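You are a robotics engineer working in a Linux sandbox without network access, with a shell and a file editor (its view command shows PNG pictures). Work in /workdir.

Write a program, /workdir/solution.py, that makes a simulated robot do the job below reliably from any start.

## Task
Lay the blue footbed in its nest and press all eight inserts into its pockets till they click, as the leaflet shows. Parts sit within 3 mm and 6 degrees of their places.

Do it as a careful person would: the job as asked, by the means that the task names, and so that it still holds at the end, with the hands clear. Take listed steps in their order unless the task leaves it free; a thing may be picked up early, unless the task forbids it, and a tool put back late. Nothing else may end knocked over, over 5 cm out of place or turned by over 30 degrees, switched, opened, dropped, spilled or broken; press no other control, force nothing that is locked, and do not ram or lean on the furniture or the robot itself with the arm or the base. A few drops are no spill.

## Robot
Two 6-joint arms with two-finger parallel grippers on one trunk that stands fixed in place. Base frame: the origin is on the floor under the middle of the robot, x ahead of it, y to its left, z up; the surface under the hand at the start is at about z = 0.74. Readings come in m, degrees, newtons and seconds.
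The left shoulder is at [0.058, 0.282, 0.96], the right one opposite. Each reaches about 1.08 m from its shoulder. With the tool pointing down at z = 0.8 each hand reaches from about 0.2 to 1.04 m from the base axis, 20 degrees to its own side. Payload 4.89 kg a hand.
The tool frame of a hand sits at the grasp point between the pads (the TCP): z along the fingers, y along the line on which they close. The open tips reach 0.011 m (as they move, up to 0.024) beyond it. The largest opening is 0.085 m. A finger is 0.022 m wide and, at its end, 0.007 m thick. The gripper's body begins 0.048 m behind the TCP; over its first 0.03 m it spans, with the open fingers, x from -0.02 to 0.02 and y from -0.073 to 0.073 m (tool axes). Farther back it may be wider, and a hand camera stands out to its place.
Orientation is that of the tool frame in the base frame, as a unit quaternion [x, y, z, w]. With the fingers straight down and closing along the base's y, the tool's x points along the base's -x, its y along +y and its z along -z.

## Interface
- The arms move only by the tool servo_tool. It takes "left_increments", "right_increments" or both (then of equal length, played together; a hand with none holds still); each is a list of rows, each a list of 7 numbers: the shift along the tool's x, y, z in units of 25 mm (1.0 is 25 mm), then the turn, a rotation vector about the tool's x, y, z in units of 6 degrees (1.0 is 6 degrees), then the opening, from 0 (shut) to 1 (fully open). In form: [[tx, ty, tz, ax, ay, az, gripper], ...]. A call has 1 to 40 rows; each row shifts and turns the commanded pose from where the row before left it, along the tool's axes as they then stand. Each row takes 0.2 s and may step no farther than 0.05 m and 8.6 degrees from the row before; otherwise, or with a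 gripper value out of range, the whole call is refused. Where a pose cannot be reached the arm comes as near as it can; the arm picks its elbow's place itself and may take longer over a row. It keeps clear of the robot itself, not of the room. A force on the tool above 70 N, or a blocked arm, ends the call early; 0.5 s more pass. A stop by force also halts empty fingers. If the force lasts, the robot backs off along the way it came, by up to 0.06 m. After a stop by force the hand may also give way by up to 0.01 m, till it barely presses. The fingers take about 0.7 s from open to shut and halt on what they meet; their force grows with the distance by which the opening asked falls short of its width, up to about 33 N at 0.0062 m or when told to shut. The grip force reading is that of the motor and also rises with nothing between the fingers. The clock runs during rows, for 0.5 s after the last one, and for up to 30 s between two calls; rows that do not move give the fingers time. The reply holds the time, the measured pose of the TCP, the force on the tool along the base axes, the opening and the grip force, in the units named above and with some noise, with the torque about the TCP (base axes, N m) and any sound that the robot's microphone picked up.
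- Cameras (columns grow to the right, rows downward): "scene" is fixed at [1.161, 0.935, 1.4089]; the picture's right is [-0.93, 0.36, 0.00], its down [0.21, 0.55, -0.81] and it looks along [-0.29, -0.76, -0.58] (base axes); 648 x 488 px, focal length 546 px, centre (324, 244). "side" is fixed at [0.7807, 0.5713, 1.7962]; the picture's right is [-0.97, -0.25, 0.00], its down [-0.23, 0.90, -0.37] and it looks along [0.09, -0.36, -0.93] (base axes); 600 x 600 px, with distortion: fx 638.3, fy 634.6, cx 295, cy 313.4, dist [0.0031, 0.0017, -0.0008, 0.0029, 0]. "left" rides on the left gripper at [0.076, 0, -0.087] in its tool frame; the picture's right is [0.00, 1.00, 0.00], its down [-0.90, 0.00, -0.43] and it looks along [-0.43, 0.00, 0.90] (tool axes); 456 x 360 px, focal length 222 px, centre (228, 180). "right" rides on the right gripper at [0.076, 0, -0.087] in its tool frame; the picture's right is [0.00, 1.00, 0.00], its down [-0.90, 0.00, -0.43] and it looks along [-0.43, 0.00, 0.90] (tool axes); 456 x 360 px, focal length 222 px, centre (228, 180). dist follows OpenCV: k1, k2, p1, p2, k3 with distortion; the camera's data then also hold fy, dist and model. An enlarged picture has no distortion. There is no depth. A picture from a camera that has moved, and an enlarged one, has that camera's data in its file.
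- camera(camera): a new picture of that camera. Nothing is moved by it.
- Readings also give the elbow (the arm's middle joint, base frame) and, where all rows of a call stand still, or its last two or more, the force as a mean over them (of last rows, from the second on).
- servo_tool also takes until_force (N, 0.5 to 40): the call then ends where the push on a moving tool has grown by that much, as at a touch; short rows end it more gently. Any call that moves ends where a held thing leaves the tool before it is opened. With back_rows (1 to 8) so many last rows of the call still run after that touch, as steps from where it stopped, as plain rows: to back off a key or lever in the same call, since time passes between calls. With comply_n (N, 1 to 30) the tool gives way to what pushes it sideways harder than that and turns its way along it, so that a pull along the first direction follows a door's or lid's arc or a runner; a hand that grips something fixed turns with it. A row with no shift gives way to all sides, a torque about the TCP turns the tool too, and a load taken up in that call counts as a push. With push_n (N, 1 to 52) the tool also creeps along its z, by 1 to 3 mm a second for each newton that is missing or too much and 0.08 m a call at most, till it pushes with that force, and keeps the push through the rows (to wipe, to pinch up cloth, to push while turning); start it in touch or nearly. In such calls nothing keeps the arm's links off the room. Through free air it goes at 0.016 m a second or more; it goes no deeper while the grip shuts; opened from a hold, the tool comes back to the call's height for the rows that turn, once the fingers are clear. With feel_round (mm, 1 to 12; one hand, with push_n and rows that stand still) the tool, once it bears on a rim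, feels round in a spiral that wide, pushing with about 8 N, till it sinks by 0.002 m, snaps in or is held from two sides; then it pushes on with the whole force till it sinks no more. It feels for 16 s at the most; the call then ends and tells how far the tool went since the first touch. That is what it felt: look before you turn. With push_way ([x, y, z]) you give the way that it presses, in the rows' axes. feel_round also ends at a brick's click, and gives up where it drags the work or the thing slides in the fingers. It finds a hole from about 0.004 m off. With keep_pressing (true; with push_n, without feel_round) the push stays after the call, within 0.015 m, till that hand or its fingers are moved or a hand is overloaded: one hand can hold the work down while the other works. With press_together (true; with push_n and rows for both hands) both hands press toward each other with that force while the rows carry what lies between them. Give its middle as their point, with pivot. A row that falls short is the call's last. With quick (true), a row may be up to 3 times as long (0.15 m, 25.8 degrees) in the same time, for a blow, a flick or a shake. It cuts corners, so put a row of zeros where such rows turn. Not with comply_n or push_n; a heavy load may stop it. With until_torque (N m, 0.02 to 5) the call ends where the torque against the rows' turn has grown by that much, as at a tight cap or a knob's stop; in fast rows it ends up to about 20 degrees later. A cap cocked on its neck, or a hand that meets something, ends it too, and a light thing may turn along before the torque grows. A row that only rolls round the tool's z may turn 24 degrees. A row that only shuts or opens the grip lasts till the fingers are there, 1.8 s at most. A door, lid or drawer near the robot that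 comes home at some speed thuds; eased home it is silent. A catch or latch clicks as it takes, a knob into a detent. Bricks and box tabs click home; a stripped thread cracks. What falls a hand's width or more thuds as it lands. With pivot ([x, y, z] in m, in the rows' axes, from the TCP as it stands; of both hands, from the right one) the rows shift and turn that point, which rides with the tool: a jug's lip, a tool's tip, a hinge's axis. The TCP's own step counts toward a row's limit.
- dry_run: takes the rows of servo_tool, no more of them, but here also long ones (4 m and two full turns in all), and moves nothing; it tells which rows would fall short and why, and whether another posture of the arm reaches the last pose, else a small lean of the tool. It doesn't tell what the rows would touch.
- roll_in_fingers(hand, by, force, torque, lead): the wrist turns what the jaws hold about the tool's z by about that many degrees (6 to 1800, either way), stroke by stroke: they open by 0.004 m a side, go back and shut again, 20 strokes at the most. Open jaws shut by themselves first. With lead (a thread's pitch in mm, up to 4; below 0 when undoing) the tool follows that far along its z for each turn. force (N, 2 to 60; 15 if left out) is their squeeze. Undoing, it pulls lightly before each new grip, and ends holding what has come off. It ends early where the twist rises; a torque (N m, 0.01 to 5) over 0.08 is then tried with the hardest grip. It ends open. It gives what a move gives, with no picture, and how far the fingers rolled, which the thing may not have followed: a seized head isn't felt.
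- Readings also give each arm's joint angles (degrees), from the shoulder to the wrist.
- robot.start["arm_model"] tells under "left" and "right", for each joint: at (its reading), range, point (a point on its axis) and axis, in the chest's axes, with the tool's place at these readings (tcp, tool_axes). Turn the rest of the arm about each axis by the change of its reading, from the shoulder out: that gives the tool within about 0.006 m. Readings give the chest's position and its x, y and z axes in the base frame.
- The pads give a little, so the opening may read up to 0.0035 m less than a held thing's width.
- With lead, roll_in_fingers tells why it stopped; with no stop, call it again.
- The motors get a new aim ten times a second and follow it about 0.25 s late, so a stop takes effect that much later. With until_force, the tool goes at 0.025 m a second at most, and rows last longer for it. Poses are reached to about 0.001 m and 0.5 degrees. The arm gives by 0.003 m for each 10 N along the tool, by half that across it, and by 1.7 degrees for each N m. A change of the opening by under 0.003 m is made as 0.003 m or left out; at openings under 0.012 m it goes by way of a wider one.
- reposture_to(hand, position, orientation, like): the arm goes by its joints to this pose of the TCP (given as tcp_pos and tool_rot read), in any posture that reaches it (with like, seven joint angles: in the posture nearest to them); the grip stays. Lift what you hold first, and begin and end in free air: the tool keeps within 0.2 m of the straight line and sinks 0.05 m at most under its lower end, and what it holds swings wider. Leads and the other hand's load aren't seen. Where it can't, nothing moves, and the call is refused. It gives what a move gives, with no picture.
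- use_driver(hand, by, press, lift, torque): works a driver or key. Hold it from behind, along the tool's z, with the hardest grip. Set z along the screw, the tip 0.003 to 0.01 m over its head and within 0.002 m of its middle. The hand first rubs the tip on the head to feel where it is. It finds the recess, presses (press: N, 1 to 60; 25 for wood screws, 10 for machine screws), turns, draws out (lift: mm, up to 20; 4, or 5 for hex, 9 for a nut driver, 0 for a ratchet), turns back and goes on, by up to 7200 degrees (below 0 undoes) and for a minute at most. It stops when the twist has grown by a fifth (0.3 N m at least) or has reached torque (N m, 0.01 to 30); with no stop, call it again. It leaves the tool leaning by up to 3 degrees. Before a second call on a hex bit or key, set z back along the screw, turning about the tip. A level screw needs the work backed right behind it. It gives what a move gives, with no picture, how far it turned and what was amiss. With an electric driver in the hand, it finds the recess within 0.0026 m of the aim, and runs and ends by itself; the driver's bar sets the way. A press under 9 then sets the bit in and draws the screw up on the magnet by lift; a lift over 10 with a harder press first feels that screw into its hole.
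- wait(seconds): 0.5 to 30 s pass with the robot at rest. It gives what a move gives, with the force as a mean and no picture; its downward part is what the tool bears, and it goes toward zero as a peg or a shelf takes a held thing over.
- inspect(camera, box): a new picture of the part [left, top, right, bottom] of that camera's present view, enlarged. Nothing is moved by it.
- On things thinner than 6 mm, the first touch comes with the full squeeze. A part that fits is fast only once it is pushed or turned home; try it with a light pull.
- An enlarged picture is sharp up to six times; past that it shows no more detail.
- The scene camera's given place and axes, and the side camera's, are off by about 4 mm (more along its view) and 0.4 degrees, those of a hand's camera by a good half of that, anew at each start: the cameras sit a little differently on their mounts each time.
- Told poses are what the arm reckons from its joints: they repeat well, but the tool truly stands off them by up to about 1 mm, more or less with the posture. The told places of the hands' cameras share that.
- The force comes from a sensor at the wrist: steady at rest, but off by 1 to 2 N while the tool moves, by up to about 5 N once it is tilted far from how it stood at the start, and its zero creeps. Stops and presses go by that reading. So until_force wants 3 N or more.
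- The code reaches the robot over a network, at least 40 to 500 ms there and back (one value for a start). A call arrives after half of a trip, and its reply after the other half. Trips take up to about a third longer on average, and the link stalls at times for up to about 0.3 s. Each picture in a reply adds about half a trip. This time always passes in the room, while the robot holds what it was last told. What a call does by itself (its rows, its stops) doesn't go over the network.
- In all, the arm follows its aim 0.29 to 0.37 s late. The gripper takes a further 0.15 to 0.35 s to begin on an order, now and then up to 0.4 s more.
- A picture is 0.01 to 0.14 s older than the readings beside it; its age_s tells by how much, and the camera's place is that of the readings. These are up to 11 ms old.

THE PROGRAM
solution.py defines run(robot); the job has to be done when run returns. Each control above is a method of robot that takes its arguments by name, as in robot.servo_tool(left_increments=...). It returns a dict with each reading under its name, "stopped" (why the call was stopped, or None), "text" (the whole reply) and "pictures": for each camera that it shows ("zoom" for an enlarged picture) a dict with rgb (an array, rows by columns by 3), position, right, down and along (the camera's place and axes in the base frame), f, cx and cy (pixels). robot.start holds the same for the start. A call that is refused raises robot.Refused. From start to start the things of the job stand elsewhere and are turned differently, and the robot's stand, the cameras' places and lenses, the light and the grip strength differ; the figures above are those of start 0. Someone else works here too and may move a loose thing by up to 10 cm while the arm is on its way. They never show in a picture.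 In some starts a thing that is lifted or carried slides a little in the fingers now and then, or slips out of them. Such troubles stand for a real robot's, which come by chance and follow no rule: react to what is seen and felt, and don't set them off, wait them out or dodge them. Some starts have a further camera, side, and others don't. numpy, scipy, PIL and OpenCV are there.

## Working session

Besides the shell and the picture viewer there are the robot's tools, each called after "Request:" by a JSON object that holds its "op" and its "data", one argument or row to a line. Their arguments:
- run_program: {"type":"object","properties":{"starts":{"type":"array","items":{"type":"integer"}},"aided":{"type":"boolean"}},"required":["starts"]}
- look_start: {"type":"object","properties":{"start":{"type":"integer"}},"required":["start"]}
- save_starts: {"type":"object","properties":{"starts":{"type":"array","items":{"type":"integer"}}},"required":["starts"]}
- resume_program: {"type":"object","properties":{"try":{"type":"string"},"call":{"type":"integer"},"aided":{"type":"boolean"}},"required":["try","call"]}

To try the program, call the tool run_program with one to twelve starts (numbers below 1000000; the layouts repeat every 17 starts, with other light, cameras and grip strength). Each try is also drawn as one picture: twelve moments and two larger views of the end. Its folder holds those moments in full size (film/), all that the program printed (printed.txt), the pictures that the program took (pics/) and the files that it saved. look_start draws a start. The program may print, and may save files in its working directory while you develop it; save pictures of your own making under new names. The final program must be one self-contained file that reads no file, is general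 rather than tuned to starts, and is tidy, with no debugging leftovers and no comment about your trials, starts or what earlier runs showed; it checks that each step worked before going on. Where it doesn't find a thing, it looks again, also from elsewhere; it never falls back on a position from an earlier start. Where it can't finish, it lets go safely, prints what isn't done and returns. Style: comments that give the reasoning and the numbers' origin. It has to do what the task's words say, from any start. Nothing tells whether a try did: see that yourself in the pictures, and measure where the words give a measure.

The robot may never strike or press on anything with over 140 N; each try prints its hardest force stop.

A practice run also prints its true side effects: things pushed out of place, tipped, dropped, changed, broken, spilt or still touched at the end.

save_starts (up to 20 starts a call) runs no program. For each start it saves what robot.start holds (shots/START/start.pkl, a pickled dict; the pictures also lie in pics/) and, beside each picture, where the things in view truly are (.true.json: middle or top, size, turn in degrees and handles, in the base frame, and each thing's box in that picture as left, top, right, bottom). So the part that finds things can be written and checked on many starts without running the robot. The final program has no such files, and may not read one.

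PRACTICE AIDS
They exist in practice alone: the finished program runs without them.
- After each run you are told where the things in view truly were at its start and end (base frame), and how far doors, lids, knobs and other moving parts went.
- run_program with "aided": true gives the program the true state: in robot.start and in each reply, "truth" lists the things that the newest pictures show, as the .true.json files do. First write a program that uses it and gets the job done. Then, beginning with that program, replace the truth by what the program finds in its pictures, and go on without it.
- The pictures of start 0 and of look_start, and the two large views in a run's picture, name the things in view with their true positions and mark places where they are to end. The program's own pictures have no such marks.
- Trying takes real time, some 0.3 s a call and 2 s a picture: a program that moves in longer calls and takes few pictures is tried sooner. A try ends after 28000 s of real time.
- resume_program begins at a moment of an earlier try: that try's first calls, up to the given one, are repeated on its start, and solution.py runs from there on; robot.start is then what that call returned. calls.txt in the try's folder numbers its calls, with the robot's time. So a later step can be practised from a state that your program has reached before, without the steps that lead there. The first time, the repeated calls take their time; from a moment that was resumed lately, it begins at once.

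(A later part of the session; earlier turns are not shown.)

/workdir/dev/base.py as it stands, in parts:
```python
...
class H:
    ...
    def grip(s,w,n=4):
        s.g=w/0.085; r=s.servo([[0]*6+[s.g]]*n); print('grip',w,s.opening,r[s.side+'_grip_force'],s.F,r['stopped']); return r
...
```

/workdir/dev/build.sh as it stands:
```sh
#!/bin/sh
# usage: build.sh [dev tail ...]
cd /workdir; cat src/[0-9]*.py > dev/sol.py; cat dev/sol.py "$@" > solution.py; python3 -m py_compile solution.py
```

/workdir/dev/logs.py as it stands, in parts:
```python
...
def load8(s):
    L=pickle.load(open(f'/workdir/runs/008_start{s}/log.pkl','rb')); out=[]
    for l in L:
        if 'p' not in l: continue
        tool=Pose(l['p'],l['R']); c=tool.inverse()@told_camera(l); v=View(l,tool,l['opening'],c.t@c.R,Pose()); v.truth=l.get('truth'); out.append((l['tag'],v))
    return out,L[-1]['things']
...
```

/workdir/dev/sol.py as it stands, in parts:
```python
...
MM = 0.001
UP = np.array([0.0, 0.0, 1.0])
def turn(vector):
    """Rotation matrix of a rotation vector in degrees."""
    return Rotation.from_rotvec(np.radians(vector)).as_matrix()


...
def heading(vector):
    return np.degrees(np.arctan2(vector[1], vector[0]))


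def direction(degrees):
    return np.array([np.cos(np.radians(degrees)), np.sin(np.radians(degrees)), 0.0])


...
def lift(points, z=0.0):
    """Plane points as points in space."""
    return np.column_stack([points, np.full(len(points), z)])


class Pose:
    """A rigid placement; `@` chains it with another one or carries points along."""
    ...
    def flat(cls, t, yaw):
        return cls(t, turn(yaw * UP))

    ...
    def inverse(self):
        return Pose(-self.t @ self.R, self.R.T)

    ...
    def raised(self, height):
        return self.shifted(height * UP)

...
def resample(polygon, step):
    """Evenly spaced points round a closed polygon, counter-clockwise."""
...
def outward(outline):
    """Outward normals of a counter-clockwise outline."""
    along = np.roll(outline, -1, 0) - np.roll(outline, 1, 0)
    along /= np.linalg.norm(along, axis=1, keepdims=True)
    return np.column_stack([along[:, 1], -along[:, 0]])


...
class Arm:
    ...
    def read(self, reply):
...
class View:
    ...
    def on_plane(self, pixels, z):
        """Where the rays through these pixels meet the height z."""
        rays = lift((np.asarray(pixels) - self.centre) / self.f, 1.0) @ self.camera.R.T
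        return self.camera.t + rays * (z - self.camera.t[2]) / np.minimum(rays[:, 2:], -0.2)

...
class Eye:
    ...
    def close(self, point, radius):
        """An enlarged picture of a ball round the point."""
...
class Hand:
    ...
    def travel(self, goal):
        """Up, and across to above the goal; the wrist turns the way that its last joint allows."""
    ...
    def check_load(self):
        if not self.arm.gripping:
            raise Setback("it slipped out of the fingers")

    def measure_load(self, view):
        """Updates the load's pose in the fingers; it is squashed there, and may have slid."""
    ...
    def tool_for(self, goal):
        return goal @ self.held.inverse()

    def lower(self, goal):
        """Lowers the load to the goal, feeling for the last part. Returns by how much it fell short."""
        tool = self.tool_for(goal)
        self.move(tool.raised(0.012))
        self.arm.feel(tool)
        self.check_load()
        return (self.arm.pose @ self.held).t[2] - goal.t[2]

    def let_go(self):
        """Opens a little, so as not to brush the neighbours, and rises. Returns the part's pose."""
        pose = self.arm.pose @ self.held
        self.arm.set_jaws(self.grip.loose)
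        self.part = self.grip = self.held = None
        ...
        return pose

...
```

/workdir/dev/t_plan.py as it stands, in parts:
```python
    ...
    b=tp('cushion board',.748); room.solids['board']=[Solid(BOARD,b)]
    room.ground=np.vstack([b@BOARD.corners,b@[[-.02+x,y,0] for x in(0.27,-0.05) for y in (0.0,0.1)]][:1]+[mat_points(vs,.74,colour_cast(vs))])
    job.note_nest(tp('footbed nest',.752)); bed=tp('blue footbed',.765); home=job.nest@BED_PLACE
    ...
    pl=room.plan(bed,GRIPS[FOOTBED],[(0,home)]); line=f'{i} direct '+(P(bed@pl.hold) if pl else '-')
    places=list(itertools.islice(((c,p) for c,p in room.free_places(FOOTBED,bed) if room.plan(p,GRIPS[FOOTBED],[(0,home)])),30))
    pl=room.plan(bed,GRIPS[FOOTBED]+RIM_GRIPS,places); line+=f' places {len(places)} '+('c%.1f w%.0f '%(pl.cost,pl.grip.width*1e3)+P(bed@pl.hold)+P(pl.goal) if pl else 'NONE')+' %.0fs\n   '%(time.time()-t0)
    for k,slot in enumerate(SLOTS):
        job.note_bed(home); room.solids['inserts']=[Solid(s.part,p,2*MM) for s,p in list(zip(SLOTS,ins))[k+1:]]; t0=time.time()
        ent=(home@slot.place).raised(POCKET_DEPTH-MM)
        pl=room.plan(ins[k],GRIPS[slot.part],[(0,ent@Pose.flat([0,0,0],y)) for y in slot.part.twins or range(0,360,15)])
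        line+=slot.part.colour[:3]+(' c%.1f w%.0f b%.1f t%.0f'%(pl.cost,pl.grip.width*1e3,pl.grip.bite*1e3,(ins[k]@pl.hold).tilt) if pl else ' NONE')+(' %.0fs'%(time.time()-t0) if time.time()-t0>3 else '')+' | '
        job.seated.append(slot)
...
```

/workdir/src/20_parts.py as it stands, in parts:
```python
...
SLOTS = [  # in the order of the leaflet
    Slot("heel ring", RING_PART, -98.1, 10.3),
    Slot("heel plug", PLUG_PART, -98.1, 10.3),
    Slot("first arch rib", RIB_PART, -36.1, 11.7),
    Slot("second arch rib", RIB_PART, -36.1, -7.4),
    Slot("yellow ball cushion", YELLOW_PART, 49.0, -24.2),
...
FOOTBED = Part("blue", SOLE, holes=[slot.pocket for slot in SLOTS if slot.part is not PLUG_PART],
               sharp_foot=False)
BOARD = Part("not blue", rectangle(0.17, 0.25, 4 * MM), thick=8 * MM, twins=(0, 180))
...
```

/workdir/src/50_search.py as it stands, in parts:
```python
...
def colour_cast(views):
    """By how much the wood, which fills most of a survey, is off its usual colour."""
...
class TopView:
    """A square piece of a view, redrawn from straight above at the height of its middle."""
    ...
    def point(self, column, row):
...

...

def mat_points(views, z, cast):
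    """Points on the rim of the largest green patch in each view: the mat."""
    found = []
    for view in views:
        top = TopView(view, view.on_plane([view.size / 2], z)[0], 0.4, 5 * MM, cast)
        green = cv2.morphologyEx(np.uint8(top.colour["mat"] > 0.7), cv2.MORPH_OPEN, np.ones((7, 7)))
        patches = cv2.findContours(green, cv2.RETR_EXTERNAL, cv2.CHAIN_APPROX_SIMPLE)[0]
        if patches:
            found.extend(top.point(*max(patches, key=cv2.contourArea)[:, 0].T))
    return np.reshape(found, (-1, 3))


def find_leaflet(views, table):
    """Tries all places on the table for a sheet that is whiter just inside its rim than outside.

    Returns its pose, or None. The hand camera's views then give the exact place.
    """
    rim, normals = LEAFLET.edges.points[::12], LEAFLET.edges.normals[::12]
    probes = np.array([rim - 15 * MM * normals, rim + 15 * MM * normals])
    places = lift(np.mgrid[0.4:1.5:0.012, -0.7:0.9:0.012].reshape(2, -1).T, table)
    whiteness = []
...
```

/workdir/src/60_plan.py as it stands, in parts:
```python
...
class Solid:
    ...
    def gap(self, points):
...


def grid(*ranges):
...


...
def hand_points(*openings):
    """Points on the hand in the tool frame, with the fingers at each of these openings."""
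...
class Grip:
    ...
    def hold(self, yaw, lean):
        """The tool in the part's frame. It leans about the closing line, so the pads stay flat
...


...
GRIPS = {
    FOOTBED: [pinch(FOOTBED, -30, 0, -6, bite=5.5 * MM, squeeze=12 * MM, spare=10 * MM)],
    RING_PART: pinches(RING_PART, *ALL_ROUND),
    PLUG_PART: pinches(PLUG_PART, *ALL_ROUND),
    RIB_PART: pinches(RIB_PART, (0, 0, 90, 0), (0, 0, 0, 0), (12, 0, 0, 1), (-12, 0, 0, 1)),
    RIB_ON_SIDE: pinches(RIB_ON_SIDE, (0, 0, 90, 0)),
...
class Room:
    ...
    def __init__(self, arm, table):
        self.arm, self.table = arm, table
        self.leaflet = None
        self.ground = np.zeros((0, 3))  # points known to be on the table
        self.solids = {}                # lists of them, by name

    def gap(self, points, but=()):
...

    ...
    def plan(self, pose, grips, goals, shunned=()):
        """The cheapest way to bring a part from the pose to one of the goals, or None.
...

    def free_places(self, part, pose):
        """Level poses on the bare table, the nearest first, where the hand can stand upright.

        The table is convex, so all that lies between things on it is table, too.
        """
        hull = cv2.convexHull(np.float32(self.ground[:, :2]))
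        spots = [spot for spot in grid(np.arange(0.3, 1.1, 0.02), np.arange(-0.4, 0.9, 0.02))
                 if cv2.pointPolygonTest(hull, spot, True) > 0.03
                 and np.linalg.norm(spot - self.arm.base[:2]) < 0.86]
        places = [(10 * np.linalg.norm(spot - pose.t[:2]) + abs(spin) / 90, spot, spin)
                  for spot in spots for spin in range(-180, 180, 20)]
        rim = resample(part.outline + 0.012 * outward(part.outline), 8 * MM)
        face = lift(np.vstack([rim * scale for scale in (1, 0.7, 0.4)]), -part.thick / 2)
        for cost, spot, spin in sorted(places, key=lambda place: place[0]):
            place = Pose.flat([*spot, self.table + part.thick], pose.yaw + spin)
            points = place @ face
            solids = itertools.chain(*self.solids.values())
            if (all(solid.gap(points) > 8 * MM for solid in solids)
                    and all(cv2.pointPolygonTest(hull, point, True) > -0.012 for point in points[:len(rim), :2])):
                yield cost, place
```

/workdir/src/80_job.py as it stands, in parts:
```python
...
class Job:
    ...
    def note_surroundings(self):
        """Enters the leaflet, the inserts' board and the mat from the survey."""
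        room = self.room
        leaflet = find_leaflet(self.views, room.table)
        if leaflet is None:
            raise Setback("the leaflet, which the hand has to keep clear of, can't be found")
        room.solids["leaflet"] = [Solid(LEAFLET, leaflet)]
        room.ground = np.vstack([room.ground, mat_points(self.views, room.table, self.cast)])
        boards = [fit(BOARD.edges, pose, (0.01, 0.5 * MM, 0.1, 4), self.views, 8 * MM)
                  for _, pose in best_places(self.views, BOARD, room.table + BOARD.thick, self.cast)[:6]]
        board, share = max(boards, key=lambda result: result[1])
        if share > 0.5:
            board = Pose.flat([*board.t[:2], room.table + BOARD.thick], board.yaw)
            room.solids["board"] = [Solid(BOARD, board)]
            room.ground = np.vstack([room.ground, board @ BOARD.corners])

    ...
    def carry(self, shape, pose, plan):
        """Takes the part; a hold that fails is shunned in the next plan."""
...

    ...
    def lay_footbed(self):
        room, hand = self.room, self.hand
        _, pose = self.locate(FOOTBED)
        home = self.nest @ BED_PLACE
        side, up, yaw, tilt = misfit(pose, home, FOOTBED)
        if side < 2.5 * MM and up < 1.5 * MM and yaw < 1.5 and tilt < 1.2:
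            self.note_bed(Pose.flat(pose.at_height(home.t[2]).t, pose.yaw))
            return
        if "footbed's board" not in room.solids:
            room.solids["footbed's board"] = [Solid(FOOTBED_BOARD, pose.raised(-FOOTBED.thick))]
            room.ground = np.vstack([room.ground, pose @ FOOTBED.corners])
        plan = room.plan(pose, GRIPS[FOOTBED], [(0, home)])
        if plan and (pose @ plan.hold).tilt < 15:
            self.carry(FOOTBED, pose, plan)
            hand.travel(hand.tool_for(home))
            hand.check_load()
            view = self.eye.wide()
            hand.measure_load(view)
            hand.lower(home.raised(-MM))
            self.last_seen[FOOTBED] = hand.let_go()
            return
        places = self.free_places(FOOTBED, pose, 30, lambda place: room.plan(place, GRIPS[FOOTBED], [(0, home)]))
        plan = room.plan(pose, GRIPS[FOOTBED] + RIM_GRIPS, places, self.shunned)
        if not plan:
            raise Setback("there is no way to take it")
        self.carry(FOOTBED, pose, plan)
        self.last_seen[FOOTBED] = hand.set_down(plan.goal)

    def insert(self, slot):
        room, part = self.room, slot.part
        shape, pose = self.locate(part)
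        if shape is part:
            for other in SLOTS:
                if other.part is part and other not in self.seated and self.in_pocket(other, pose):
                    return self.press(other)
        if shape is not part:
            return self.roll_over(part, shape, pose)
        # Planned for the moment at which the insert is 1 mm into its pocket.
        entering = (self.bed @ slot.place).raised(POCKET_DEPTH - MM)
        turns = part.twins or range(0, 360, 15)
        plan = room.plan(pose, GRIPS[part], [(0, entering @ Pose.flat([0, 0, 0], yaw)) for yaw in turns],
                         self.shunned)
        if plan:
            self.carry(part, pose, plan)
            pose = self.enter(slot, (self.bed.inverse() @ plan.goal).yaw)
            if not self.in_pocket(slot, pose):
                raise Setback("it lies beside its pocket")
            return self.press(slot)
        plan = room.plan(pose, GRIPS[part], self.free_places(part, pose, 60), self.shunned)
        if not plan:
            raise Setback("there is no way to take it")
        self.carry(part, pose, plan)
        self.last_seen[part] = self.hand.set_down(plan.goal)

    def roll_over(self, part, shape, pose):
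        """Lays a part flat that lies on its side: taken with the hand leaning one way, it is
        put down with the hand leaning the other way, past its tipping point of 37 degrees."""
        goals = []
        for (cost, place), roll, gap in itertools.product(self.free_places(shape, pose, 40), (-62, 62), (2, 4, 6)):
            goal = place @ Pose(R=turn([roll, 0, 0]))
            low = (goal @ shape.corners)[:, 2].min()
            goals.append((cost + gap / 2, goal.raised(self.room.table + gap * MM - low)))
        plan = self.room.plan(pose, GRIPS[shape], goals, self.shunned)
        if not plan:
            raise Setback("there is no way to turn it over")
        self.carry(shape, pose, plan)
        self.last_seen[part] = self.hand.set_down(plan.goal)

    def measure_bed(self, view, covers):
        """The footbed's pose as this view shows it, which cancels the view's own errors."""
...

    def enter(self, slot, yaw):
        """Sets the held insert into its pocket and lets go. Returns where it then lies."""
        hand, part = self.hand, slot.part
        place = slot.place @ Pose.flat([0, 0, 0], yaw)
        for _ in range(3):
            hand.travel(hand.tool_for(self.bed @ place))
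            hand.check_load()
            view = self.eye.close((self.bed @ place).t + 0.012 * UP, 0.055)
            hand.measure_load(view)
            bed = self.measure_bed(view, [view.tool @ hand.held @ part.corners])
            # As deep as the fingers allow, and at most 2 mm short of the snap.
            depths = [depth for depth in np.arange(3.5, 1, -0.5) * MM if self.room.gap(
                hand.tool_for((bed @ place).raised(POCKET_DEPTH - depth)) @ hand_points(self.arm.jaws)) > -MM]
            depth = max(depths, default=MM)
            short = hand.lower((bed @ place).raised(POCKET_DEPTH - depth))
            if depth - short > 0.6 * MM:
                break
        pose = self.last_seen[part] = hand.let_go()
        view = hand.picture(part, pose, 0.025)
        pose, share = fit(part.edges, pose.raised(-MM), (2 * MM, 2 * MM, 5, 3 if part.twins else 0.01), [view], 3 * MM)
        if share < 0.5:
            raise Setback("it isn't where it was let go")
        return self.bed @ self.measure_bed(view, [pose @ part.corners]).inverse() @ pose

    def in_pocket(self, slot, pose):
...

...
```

```bash
cd /workdir && python3 - <<'E'
p='src/50_search.py'; s=open(p).read()
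old=s[s.index('def mat_points'):s.index('def find_leaflet')]
new='''def find_mat(views, z, cast):
    """The largest green patch in the views: points on its rim and its yaw; or None."""
    best = 1000, None   # cells: a quarter of the mat
    for view in views:
        top = TopView(view, view.on_plane([view.size / 2], z)[0], 0.45, 5 * MM, cast)
        green = cv2.morphologyEx(np.uint8(top.colour["mat"] > 0.7), cv2.MORPH_OPEN, np.ones((5, 5)))
        for patch in cv2.findContours(green, cv2.RETR_EXTERNAL, cv2.CHAIN_APPROX_SIMPLE)[0]:
            if cv2.contourArea(patch) > best[0]:
                best = cv2.contourArea(patch), (top.point(*patch[:, 0].T), cv2.minAreaRect(patch)[2])
    return best[1]


'''
s=s.replace(old,new); open(p,'w').write(s)
p='src/60_plan.py'; s=open(p).read()
old=s[s.index('    def free_places'):]
new='''    def on_table(self, points):
        """The mat lies square on the table, so a rectangle along its sides round all that stands
        on the table is table, too. Without the mat, only the hull of those things is."""
        ways = [self.mat_yaw + 90 * i for i in range(4)] if self.mat_yaw is not None else range(0, 360, 15)
        ways = np.array([direction(way) for way in ways]).T
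        return (points @ ways <= (self.ground @ ways).max(0)).all(-1)

    def free_places(self, part, pose):
        """Level poses on the bare table with their costs, the nearest first.

        Within 0.86 m of the shoulder the hand can stand upright or lean either way.
        """
        spots = lift(grid(np.arange(0.3, 1.1, 0.02), np.arange(-0.4, 0.9, 0.02)), self.table + part.thick)
        spots = spots[self.on_table(spots) & (np.linalg.norm((spots - self.arm.base)[:, :2], axis=1) < 0.86)]
        places = [(10 * np.linalg.norm(spot - pose.t) + abs(spin) / 90, spot, spin)
                  for spot in spots for spin in range(-180, 180, 20)]
        rim = resample(part.outline + 0.012 * outward(part.outline), 8 * MM)
        face = lift(np.vstack([rim * scale for scale in (1, 0.7, 0.4)]), -part.thick / 2)
        solids = list(itertools.chain(*self.solids.values()))
        for cost, spot, spin in sorted(places, key=lambda place: place[0]):
            place = Pose.flat(spot, pose.yaw + spin)
            points = place @ face
            if self.on_table(points).all() and all(solid.gap(points) > 8 * MM for solid in solids):
                yield cost, place
'''
s=s.replace(old,new).replace("        self.leaflet = None\n","        self.mat_yaw = None\n"); open(p,'w').write(s)
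p='src/80_job.py'; s=open(p).read()
s=s.replace('''        room.ground = np.vstack([room.ground, mat_points(self.views, room.table, self.cast)])
''','''        room.ground, room.mat_yaw = find_mat(self.views, room.table, self.cast) or (np.zeros((0, 3)), None)
''')
old=s[s.index("        # Planned for the moment"):s.index("            if not self.in_pocket(slot, pose):")]
new='''        plan = room.plan(pose, GRIPS[part], self.entries(slot), self.shunned)
        if plan:
            self.carry(part, pose, plan)
            pose = self.enter(slot, self.bed.inverse() @ plan.goal)
'''
s=s.replace(old,new)
s=s.replace('''    def roll_over(''','''    def entries(self, slot):
        """Poses in which the insert may be let go, with their costs.

        Best is level and 1 mm into the pocket or more. For a far pocket it may be tipped
        outward with the hand, and next to seated inserts it may have to drop from the rim.
        """
        home = self.bed @ slot.place
        across = direction(heading(home.t - self.arm.base) - 90)
        goals = []
        for yaw, tip, depth in itertools.product(slot.part.twins or range(0, 360, 15), (0, 3, 6), (1, 0)):
            goal = Pose(home.t, turn(tip * across) @ home.R @ turn(yaw * UP))
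            low = (goal @ slot.part.corners)[:, 2].min()
            goals.append((2 * tip + 6 * (1 - depth), goal.raised(self.bed.t[2] - depth * MM - low)))
        return goals

    def roll_over(''')
old=s[s.index("    def enter("):s.index("        pose = self.last_seen[part] = hand.let_go()\n        view")]
new='''    def enter(self, slot, place):
        """Sets the held insert into its pocket and lets go. Returns where it then lies.

        `place` is the planned pose in the footbed's frame.
        """
        hand, part = self.hand, slot.part
        place = place.raised(-(place @ part.corners)[:, 2].min())   # just at the rim
        for _ in range(3):
            hand.travel(hand.tool_for(self.bed @ place))
            hand.check_load()
            view = self.eye.close((self.bed @ place).t + 0.008 * UP, 0.055)
            hand.measure_load(view)
            rim = self.measure_bed(view, [view.tool @ hand.held @ part.corners]) @ place
            # As deep as the fingers allow, but short of the snap, which begins at 4.8 mm.
            fingers = hand.tool_for(rim) @ hand_points(self.arm.jaws, hand.grip.loose)
            depth = np.clip(self.room.gap(fingers) + 0.5 * MM, 0, 3.5 * MM)
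            short = hand.lower(rim.raised(-depth))
            if short < max(depth - 0.7 * MM, 0.5 * MM):
                break
'''
s=s.replace(old,new); open(p,'w').write(s)
p='dev/t_plan.py'; s=open(p).read()
s=s.replace("room.ground=np.vstack([b@BOARD.corners,b@[[-.02+x,y,0] for x in(0.27,-0.05) for y in (0.0,0.1)]][:1]+[mat_points(vs,.74,colour_cast(vs))])","m=find_mat(vs,.74,colour_cast(vs)); room.ground=np.vstack([b@BOARD.corners,m[0]]); room.mat_yaw=m[1]; print('mat',round(m[1]),end=' ')")
s=s.replace("[(0,ent@Pose.flat([0,0,0],y)) for y in slot.part.twins or range(0,360,15)]","job.entries(slot)").replace("(ins[k]@pl.hold).tilt) if","(ins[k]@pl.hold).tilt)+(' TIP%.0f'%pl.goal.tilt if pl.goal.tilt>1 else '') if")
open(p,'w').write(s)
E
dev/build.sh dev/trace.py; cd dev; (python3 t_plan.py 0 1 2 3 4 5 6 7 8 > /tmp/p1 2>&1 &  python3 t_plan.py 9 10 11 12 13 14 15 16 > /tmp/p2 2>&1; wait); cat /tmp/p1 /tmp/p2 | cut -c1-230 | sed 's/ora.*gre/gre/'; python3 - <<'E'
from logs import *
for s in (1,2,4,6,8,12,15,16):
    L,T=load8(s); vs=[v for t,v in L if t=='survey']; m=find_mat(vs,.74,colour_cast(vs)); print(s,m[1],cv2.minAreaRect(np.float32(m[0][:,:2])), find_leaflet(vs,.74).yaw)
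E
```

```text
mat 45 0 direct - places 30 c13.4 w18 (1044 506 787 y-138 t24)(720 300 749 y-108 t0) 6s
   gre c5.4 w54 b4.5 t8 | pin c10.6 w45 b3.5 t8 | pur c6.5 w45 b3.5 t0 | 
mat 45 1 direct - places 30 c10.1 w18 (1033 601 787 y-148 t24)(900 460 749 y-68 t0) 5s
   gre c3.4 w54 b4.5 t0 | pin c6.1 w45 b3.5 t0 | pur c6.3 w45 b3.5 t0 | 
mat 45 2 direct - places 21 c11.3 w18 (1036 468 786 y-143 t20)(880 460 749 y-113 t0) 6s
   gre c5.9 w54 b4.5 t12 | pin c5.9 w45 b3.5 t0 | pur c6.1 w45 b3.5 t0 | 
mat 45 3 direct - places 30 c10.1 w15 (1022 422 786 y163 t12)(880 500 749 y43 t0) 6s
   gre c3.3 w54 b4.5 t0 | pin c10.5 w45 b3.5 t8 | pur c6.4 w45 b3.5 t0 | 
mat 45 4 direct - places 30 c12.2 w18 (1051 582 787 y-147 t28)(880 580 749 y-97 t0) 5s
   gre c2.7 w54 b4.5 t0 | pin c5.7 w45 b3.5 t0 | pur c5.8 w45 b3.5 t0 | 
mat 45 5 direct - places 9 c10.0 w18 (1049 458 786 y-159 t20)(880 400 749 y-69 t0) 5s
   gre c5.9 w54 b4.5 t12 | pin c19.0 w45 b4.5 t0 TIP6 | pur c11.0 w36 b3.5 t4 | 
mat 44 6 direct - places 14 c11.4 w18 (1015 463 786 y-132 t16)(720 240 749 y-72 t0) 5s
   gre c10.1 w41 b3.5 t4 | pin c6.4 w45 b3.5 t0 | pur c5.9 w45 b3.5 t0 | 
mat 45 7 direct (1040 496 776 y158 t20) places 30 c7.7 w15 (969 496 786 y164 t0)(820 560 749 y44 t0) 6s
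   gre c2.9 w54 b4.5 t0 | pin c6.3 w45 b3.5 t0 | pur c6.1 w45 b3.5 t0 | 
mat 45 8 direct - places 1 NONE 4s
   gre c2.8 w54 b4.5 t0 | pin c7.4 w45 b3.5 t4 | pur c5.9 w45 b3.5 t0 | 
mat 90 9 direct (1047 370 776 y151 t20) places 30 c8.9 w14 (971 381 786 y-33 t0)(680 260 749 y-63 t0) 6s
   gre c2.8 w54 b4.5 t0 | pin c6.4 w45 b3.5 t0 | pur c5.9 w45 b3.5 t0 | 
mat 45 10 direct - places 30 c9.0 w18 (992 519 786 y-139 t8)(820 440 749 y-89 t0) 5s
   gre c2.7 w54 b4.5 t0 | pin c5.7 w45 b3.5 t0 | pur c5.8 w45 b3.5 t0 | 
mat 45 11 direct - places 7 c14.5 w18 (1044 486 787 y-139 t24)(620 160 749 y-119 t0) 5s
   gre c2.6 w54 b4.5 t0 | pin c7.8 w45 b3.5 t4 | pur c6.3 w45 b3.5 t0 | 
mat 45 12 direct - places 30 c10.8 w15 (1027 404 786 y154 t16)(880 460 749 y34 t0) 6s
   gre c3.3 w54 b4.5 t0 | pin c5.9 w45 b3.5 t0 | pur c5.8 w45 b3.5 t0 | 
mat 44 13 direct - places 9 c12.0 w17 (1043 456 786 y-151 t20)(860 460 749 y39 t0) 6s
   gre c3.3 w54 b4.5 t0 | pin c7.9 w45 b3.5 t4 | pur c7.8 w45 b3.5 t4 | 
mat 45 14 direct - places 25 c9.4 w18 (990 452 786 y-120 t8)(840 140 749 y-30 t0) 5s
   gre c3.2 w54 b4.5 t0 | pin c8.0 w45 b3.5 t4 | pur c6.3 w45 b3.5 t0 | 
mat 45 15 direct - places 30 c11.7 w18 (1034 613 787 y-136 t24)(880 560 749 y-106 t0) 5s
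   gre c3.2 w54 b4.5 t0 | pin c5.8 w45 b3.5 t0 | pur c5.8 w45 b3.5 t0 | 
mat 45 16 direct - places 30 c12.3 w18 (999 436 786 y-122 t12)(640 180 749 y8 t0) 6s
   gre c2.9 w54 b4.5 t0 | pin c13.1 w45 b3.5 t12 | pur c11.9 w36 b4.5 t12 | 
1 45.0 ((0.6752944588661194, 0.2832396924495697), (0.33941128849983215, 0.3358757197856903), 45.0) -135.03339974240458
2 45.0 ((0.7129067778587341, 0.18289536237716675), (0.33941125869750977, 0.33941125869750977), 44.999996185302734) -134.7537212460534
4 45.0 ((0.6369868516921997, 0.3220483064651489), (0.33941125869750977, 0.2474873960018158), 45.0) -134.86844629137343
6 45.0 ((0.7070775628089905, 0.18233682215213776), (0.33941128849983215, 0.33941125869750977), 44.999996185302734) -135.1181362134833
8 45.0 ((0.7095769643783569, 0.18172281980514526), (0.33941125869750977, 0.34294676780700684), 45.0) -135.1985259668739
12 45.0 ((0.7091867923736572, 0.18644320964813232), (0.33941125869750977, 0.33941125869750977), 45.00000762939453) -134.8104760993269
15 45.0 ((0.6787489056587219, 0.34542015194892883), (0.3358757793903351, 0.2651650905609131), 44.999996185302734) -134.2406736582299
16 45.0 ((0.7086003422737122, 0.18196013569831848), (0.339411199092865, 0.34294676780700684), 45.00000762939453) -135.30784133646125
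```

```bash
cd /workdir && python3 - <<'E'
p='src/50_search.py'; s=open(p).read()
old=s[s.index('def find_mat'):s.index('def find_leaflet')]
new='''def find_mat(views, z, cast):
    """Points on the rim of the largest green patch in the views."""
    largest, rim = 1000, np.zeros((0, 3))   # cells: a quarter of the mat
    for view in views:
        top = TopView(view, view.on_plane([view.size / 2], z)[0], 0.45, 5 * MM, cast)
        green = cv2.morphologyEx(np.uint8(top.colour["mat"] > 0.7), cv2.MORPH_OPEN, np.ones((5, 5)))
        for patch in cv2.findContours(green, cv2.RETR_EXTERNAL, cv2.CHAIN_APPROX_SIMPLE)[0]:
            if cv2.contourArea(patch) > largest:
                largest, rim = cv2.contourArea(patch), top.point(*patch[:, 0].T)
    return rim


'''
s=s.replace(old,new); open(p,'w').write(s)
p='src/60_plan.py'; s=open(p).read()
old=s[s.index('    def on_table'):]
new='''    def on_table(self, points):
        """A rectangle along the table's sides round all that stands on it is table, too."""
        ways = np.array([direction(self.table_yaw + 90 * i) for i in range(4)]).T
        return (points @ ways <= (self.ground @ ways).max(0)).all(-1)

    def free_places(self, part, pose):
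        """Level poses on the bare table with their costs, the nearest first.

        The upright hand reaches about 0.9 m from the shoulder; places beyond 0.8 m cost more.
        """
        spots = lift(grid(np.arange(0.3, 1.1, 0.02), np.arange(-0.4, 0.9, 0.02)), self.table + part.thick)
        far = np.linalg.norm((spots - self.arm.base)[:, :2], axis=1)
        costs = 10 * np.linalg.norm(spots - pose.t, axis=1) + 20 * np.maximum(far - 0.8, 0)
        places = [(cost + abs(spin) / 90, spot, spin) for spin in range(-180, 180, 15)
                  for cost, spot, good in zip(costs, spots, self.on_table(spots) & (far < 0.92)) if good]
        rim = resample(part.outline + 0.01 * outward(part.outline), 8 * MM)
        middle = lift(np.vstack([0.7 * rim, 0.4 * rim]), -part.thick / 2)   # the rim may overhang
        face = np.vstack([middle, lift(rim, -part.thick / 2)])
        solids = list(itertools.chain(*self.solids.values()))
        for cost, spot, spin in sorted(places, key=lambda place: place[0]):
            place = Pose.flat(spot, pose.yaw + spin)
            points = place @ face
            if self.on_table(place @ middle).all() and all(solid.gap(points) > 8 * MM for solid in solids):
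                yield cost, place
'''
s=s.replace(old,new).replace("        self.mat_yaw = None\n","        self.table_yaw = 0.0\n"); open(p,'w').write(s)
p='src/80_job.py'; s=open(p).read()
s=s.replace('''        room.ground, room.mat_yaw = find_mat(self.views, room.table, self.cast) or (np.zeros((0, 3)), None)
''','''        room.table_yaw = leaflet.yaw    # it stands along the table's far side
        room.ground = find_mat(self.views, room.table, self.cast)
''')
s=s.replace('''        plan = room.plan(pose, GRIPS[FOOTBED], [(0, home)])
        if plan and (pose @ plan.hold).tilt < 15:
''','''
        def by_waist(place, most_lean):
            plan = room.plan(place, GRIPS[FOOTBED], [(0, home)])
            return plan if plan and plan.hold.tilt < most_lean else None

        plan = by_waist(pose, 18)
        if plan:
''').replace("lambda place: room.plan(place, GRIPS[FOOTBED], [(0, home)]))","lambda place: by_waist(place, 10))")
open(p,'w').write(s)
p='dev/t_plan.py'; s=open(p).read()
s=s.replace("room.ground=np.vstack([b@BOARD.corners,m[0]]); room.mat_yaw=m[1]; print('mat',round(m[1]),end=' ')","room.ground=np.vstack([b@BOARD.corners,m]); room.table_yaw=45")
s=s.replace("if room.plan(p,GRIPS[FOOTBED],[(0,home)])),30)","if (q:=room.plan(p,GRIPS[FOOTBED],[(0,home)])) and q.hold.tilt<10),30)").replace("for k,slot in enumerate(SLOTS):\n","for k,slot in enumerate(SLOTS[:0]):\n")
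open(p,'w').write(s)
E
dev/build.sh dev/trace.py; cd dev; (python3 t_plan.py 0 1 2 3 4 5 6 7 8 > /tmp/p1 2>&1 &  python3 t_plan.py 9 10 11 12 13 14 15 16 > /tmp/p2 2>&1; wait); cat /tmp/p1 /tmp/p2 | grep direct
```

```text
0 direct - places 30 c12.5 w18 (1044 506 787 y-138 t24)(740 300 749 y-63 t0) 5s
1 direct - places 30 c10.5 w18 (1033 601 787 y-148 t24)(860 460 749 y-68 t0) 5s
2 direct - places 30 c10.7 w18 (1040 471 786 y-153 t20)(840 400 749 y-38 t0) 5s
3 direct - places 30 c10.1 w15 (1022 422 786 y163 t12)(840 440 749 y28 t0) 6s
4 direct - places 30 c12.1 w18 (1051 582 787 y-147 t28)(840 560 749 y-72 t0) 5s
5 direct - places 30 c10.3 w18 (1049 458 786 y-159 t20)(860 420 749 y-69 t0) 5s
6 direct - places 30 c11.1 w18 (1015 463 786 y-132 t16)(860 480 749 y23 t0) 6s
7 direct (1040 496 776 y158 t20) places 30 c7.7 w15 (965 550 786 y-156 t0)(800 560 749 y29 t0) 5s
8 direct - places 30 c12.0 w18 (1066 483 787 y-153 t28)(900 400 749 y-63 t0) 5s
9 direct (1047 370 776 y151 t20) places 30 c7.7 w14 (971 381 786 y147 t0)(840 460 749 y37 t0) 6s
10 direct - places 30 c8.5 w18 (992 519 786 y-139 t8)(800 440 749 y-49 t0) 5s
11 direct - places 30 c12.5 w18 (1048 490 787 y-149 t24)(880 520 749 y-119 t0) 5s
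12 direct - places 30 c10.8 w15 (1027 404 786 y154 t16)(860 460 749 y19 t0) 6s
13 direct - places 30 c11.6 w16 (1053 459 786 y-171 t20)(860 440 749 y19 t0) 5s
14 direct - places 30 c9.3 w18 (990 452 786 y-120 t8)(860 480 749 y30 t0) 5s
15 direct - places 30 c11.6 w18 (1034 613 787 y-136 t24)(840 540 749 y-76 t0) 5s
16 direct - places 30 c10.2 w18 (999 436 786 y-122 t12)(860 460 749 y28 t0) 7s
```

Request:
{"op": "run_program", "data": {
  "starts": [0]
}}

```text
start 0: the program ran to its end; ended at 478 s after 238 calls; force stops 0; side effects: none; picture: runs/011_start0/film.png
truly, at the start (base frame, m): footbed nest middle [0.911, 0.235, 0.751], turned 100.0 degrees; blue footbed middle [1.124, 0.406, 0.76], turned -48.0 degrees; heel ring middle [0.7, 0.003, 0.752], turned -135.0 degrees; arch rib middle [0.731, 0.082, 0.752], turned 52.0 degrees; arch rib middle [0.658, 0.043, 0.752], turned -138.0 degrees; green ball cushion middle [0.826, -0.107, 0.752], turned -70.0 degrees; yellow ball cushion middle [0.812, 0.013, 0.752], turned -141.0 degrees; purple toe cushion middle [0.751, -0.048, 0.752], turned -130.0 degrees; pink toe cushion middle [0.863, -0.038, 0.752], turned -144.0 degrees; heel plug middle [0.815, 0.09, 0.746], turned 1.0 degrees; yellow cloth middle [0.656, -0.202, 0.756], its own corners [[0.622, -0.174, 0.759], [0.561, -0.271, 0.741], [0.658, -0.136, 0.751], [0.731, -0.177, 0.745]], 23% lying open; cushion board middle [0.766, -0.002, 0.744], turned -135.0 degrees
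truly, at the end (base frame, m): footbed nest middle [0.911, 0.235, 0.751], turned 100.0 degrees; blue footbed middle [0.912, 0.235, 0.756], turned 100.0 degrees; heel ring middle [0.919, 0.136, 0.76], turned -125.0 degrees; arch rib middle [0.907, 0.197, 0.76], turned 100.0 degrees; arch rib middle [0.925, 0.2, 0.76], turned -80.0 degrees; green ball cushion middle [0.881, 0.275, 0.76], turned 100.0 degrees; yellow ball cushion middle [0.927, 0.287, 0.76], turned 100.0 degrees; purple toe cushion middle [0.871, 0.33, 0.76], turned 100.0 degrees; pink toe cushion middle [0.915, 0.338, 0.76], turned 100.0 degrees; heel plug middle [0.919, 0.136, 0.761], turned 10.0 degrees; cushion board middle [0.766, -0.002, 0.744], turned -135.0 degrees
The footbed is complete.
```

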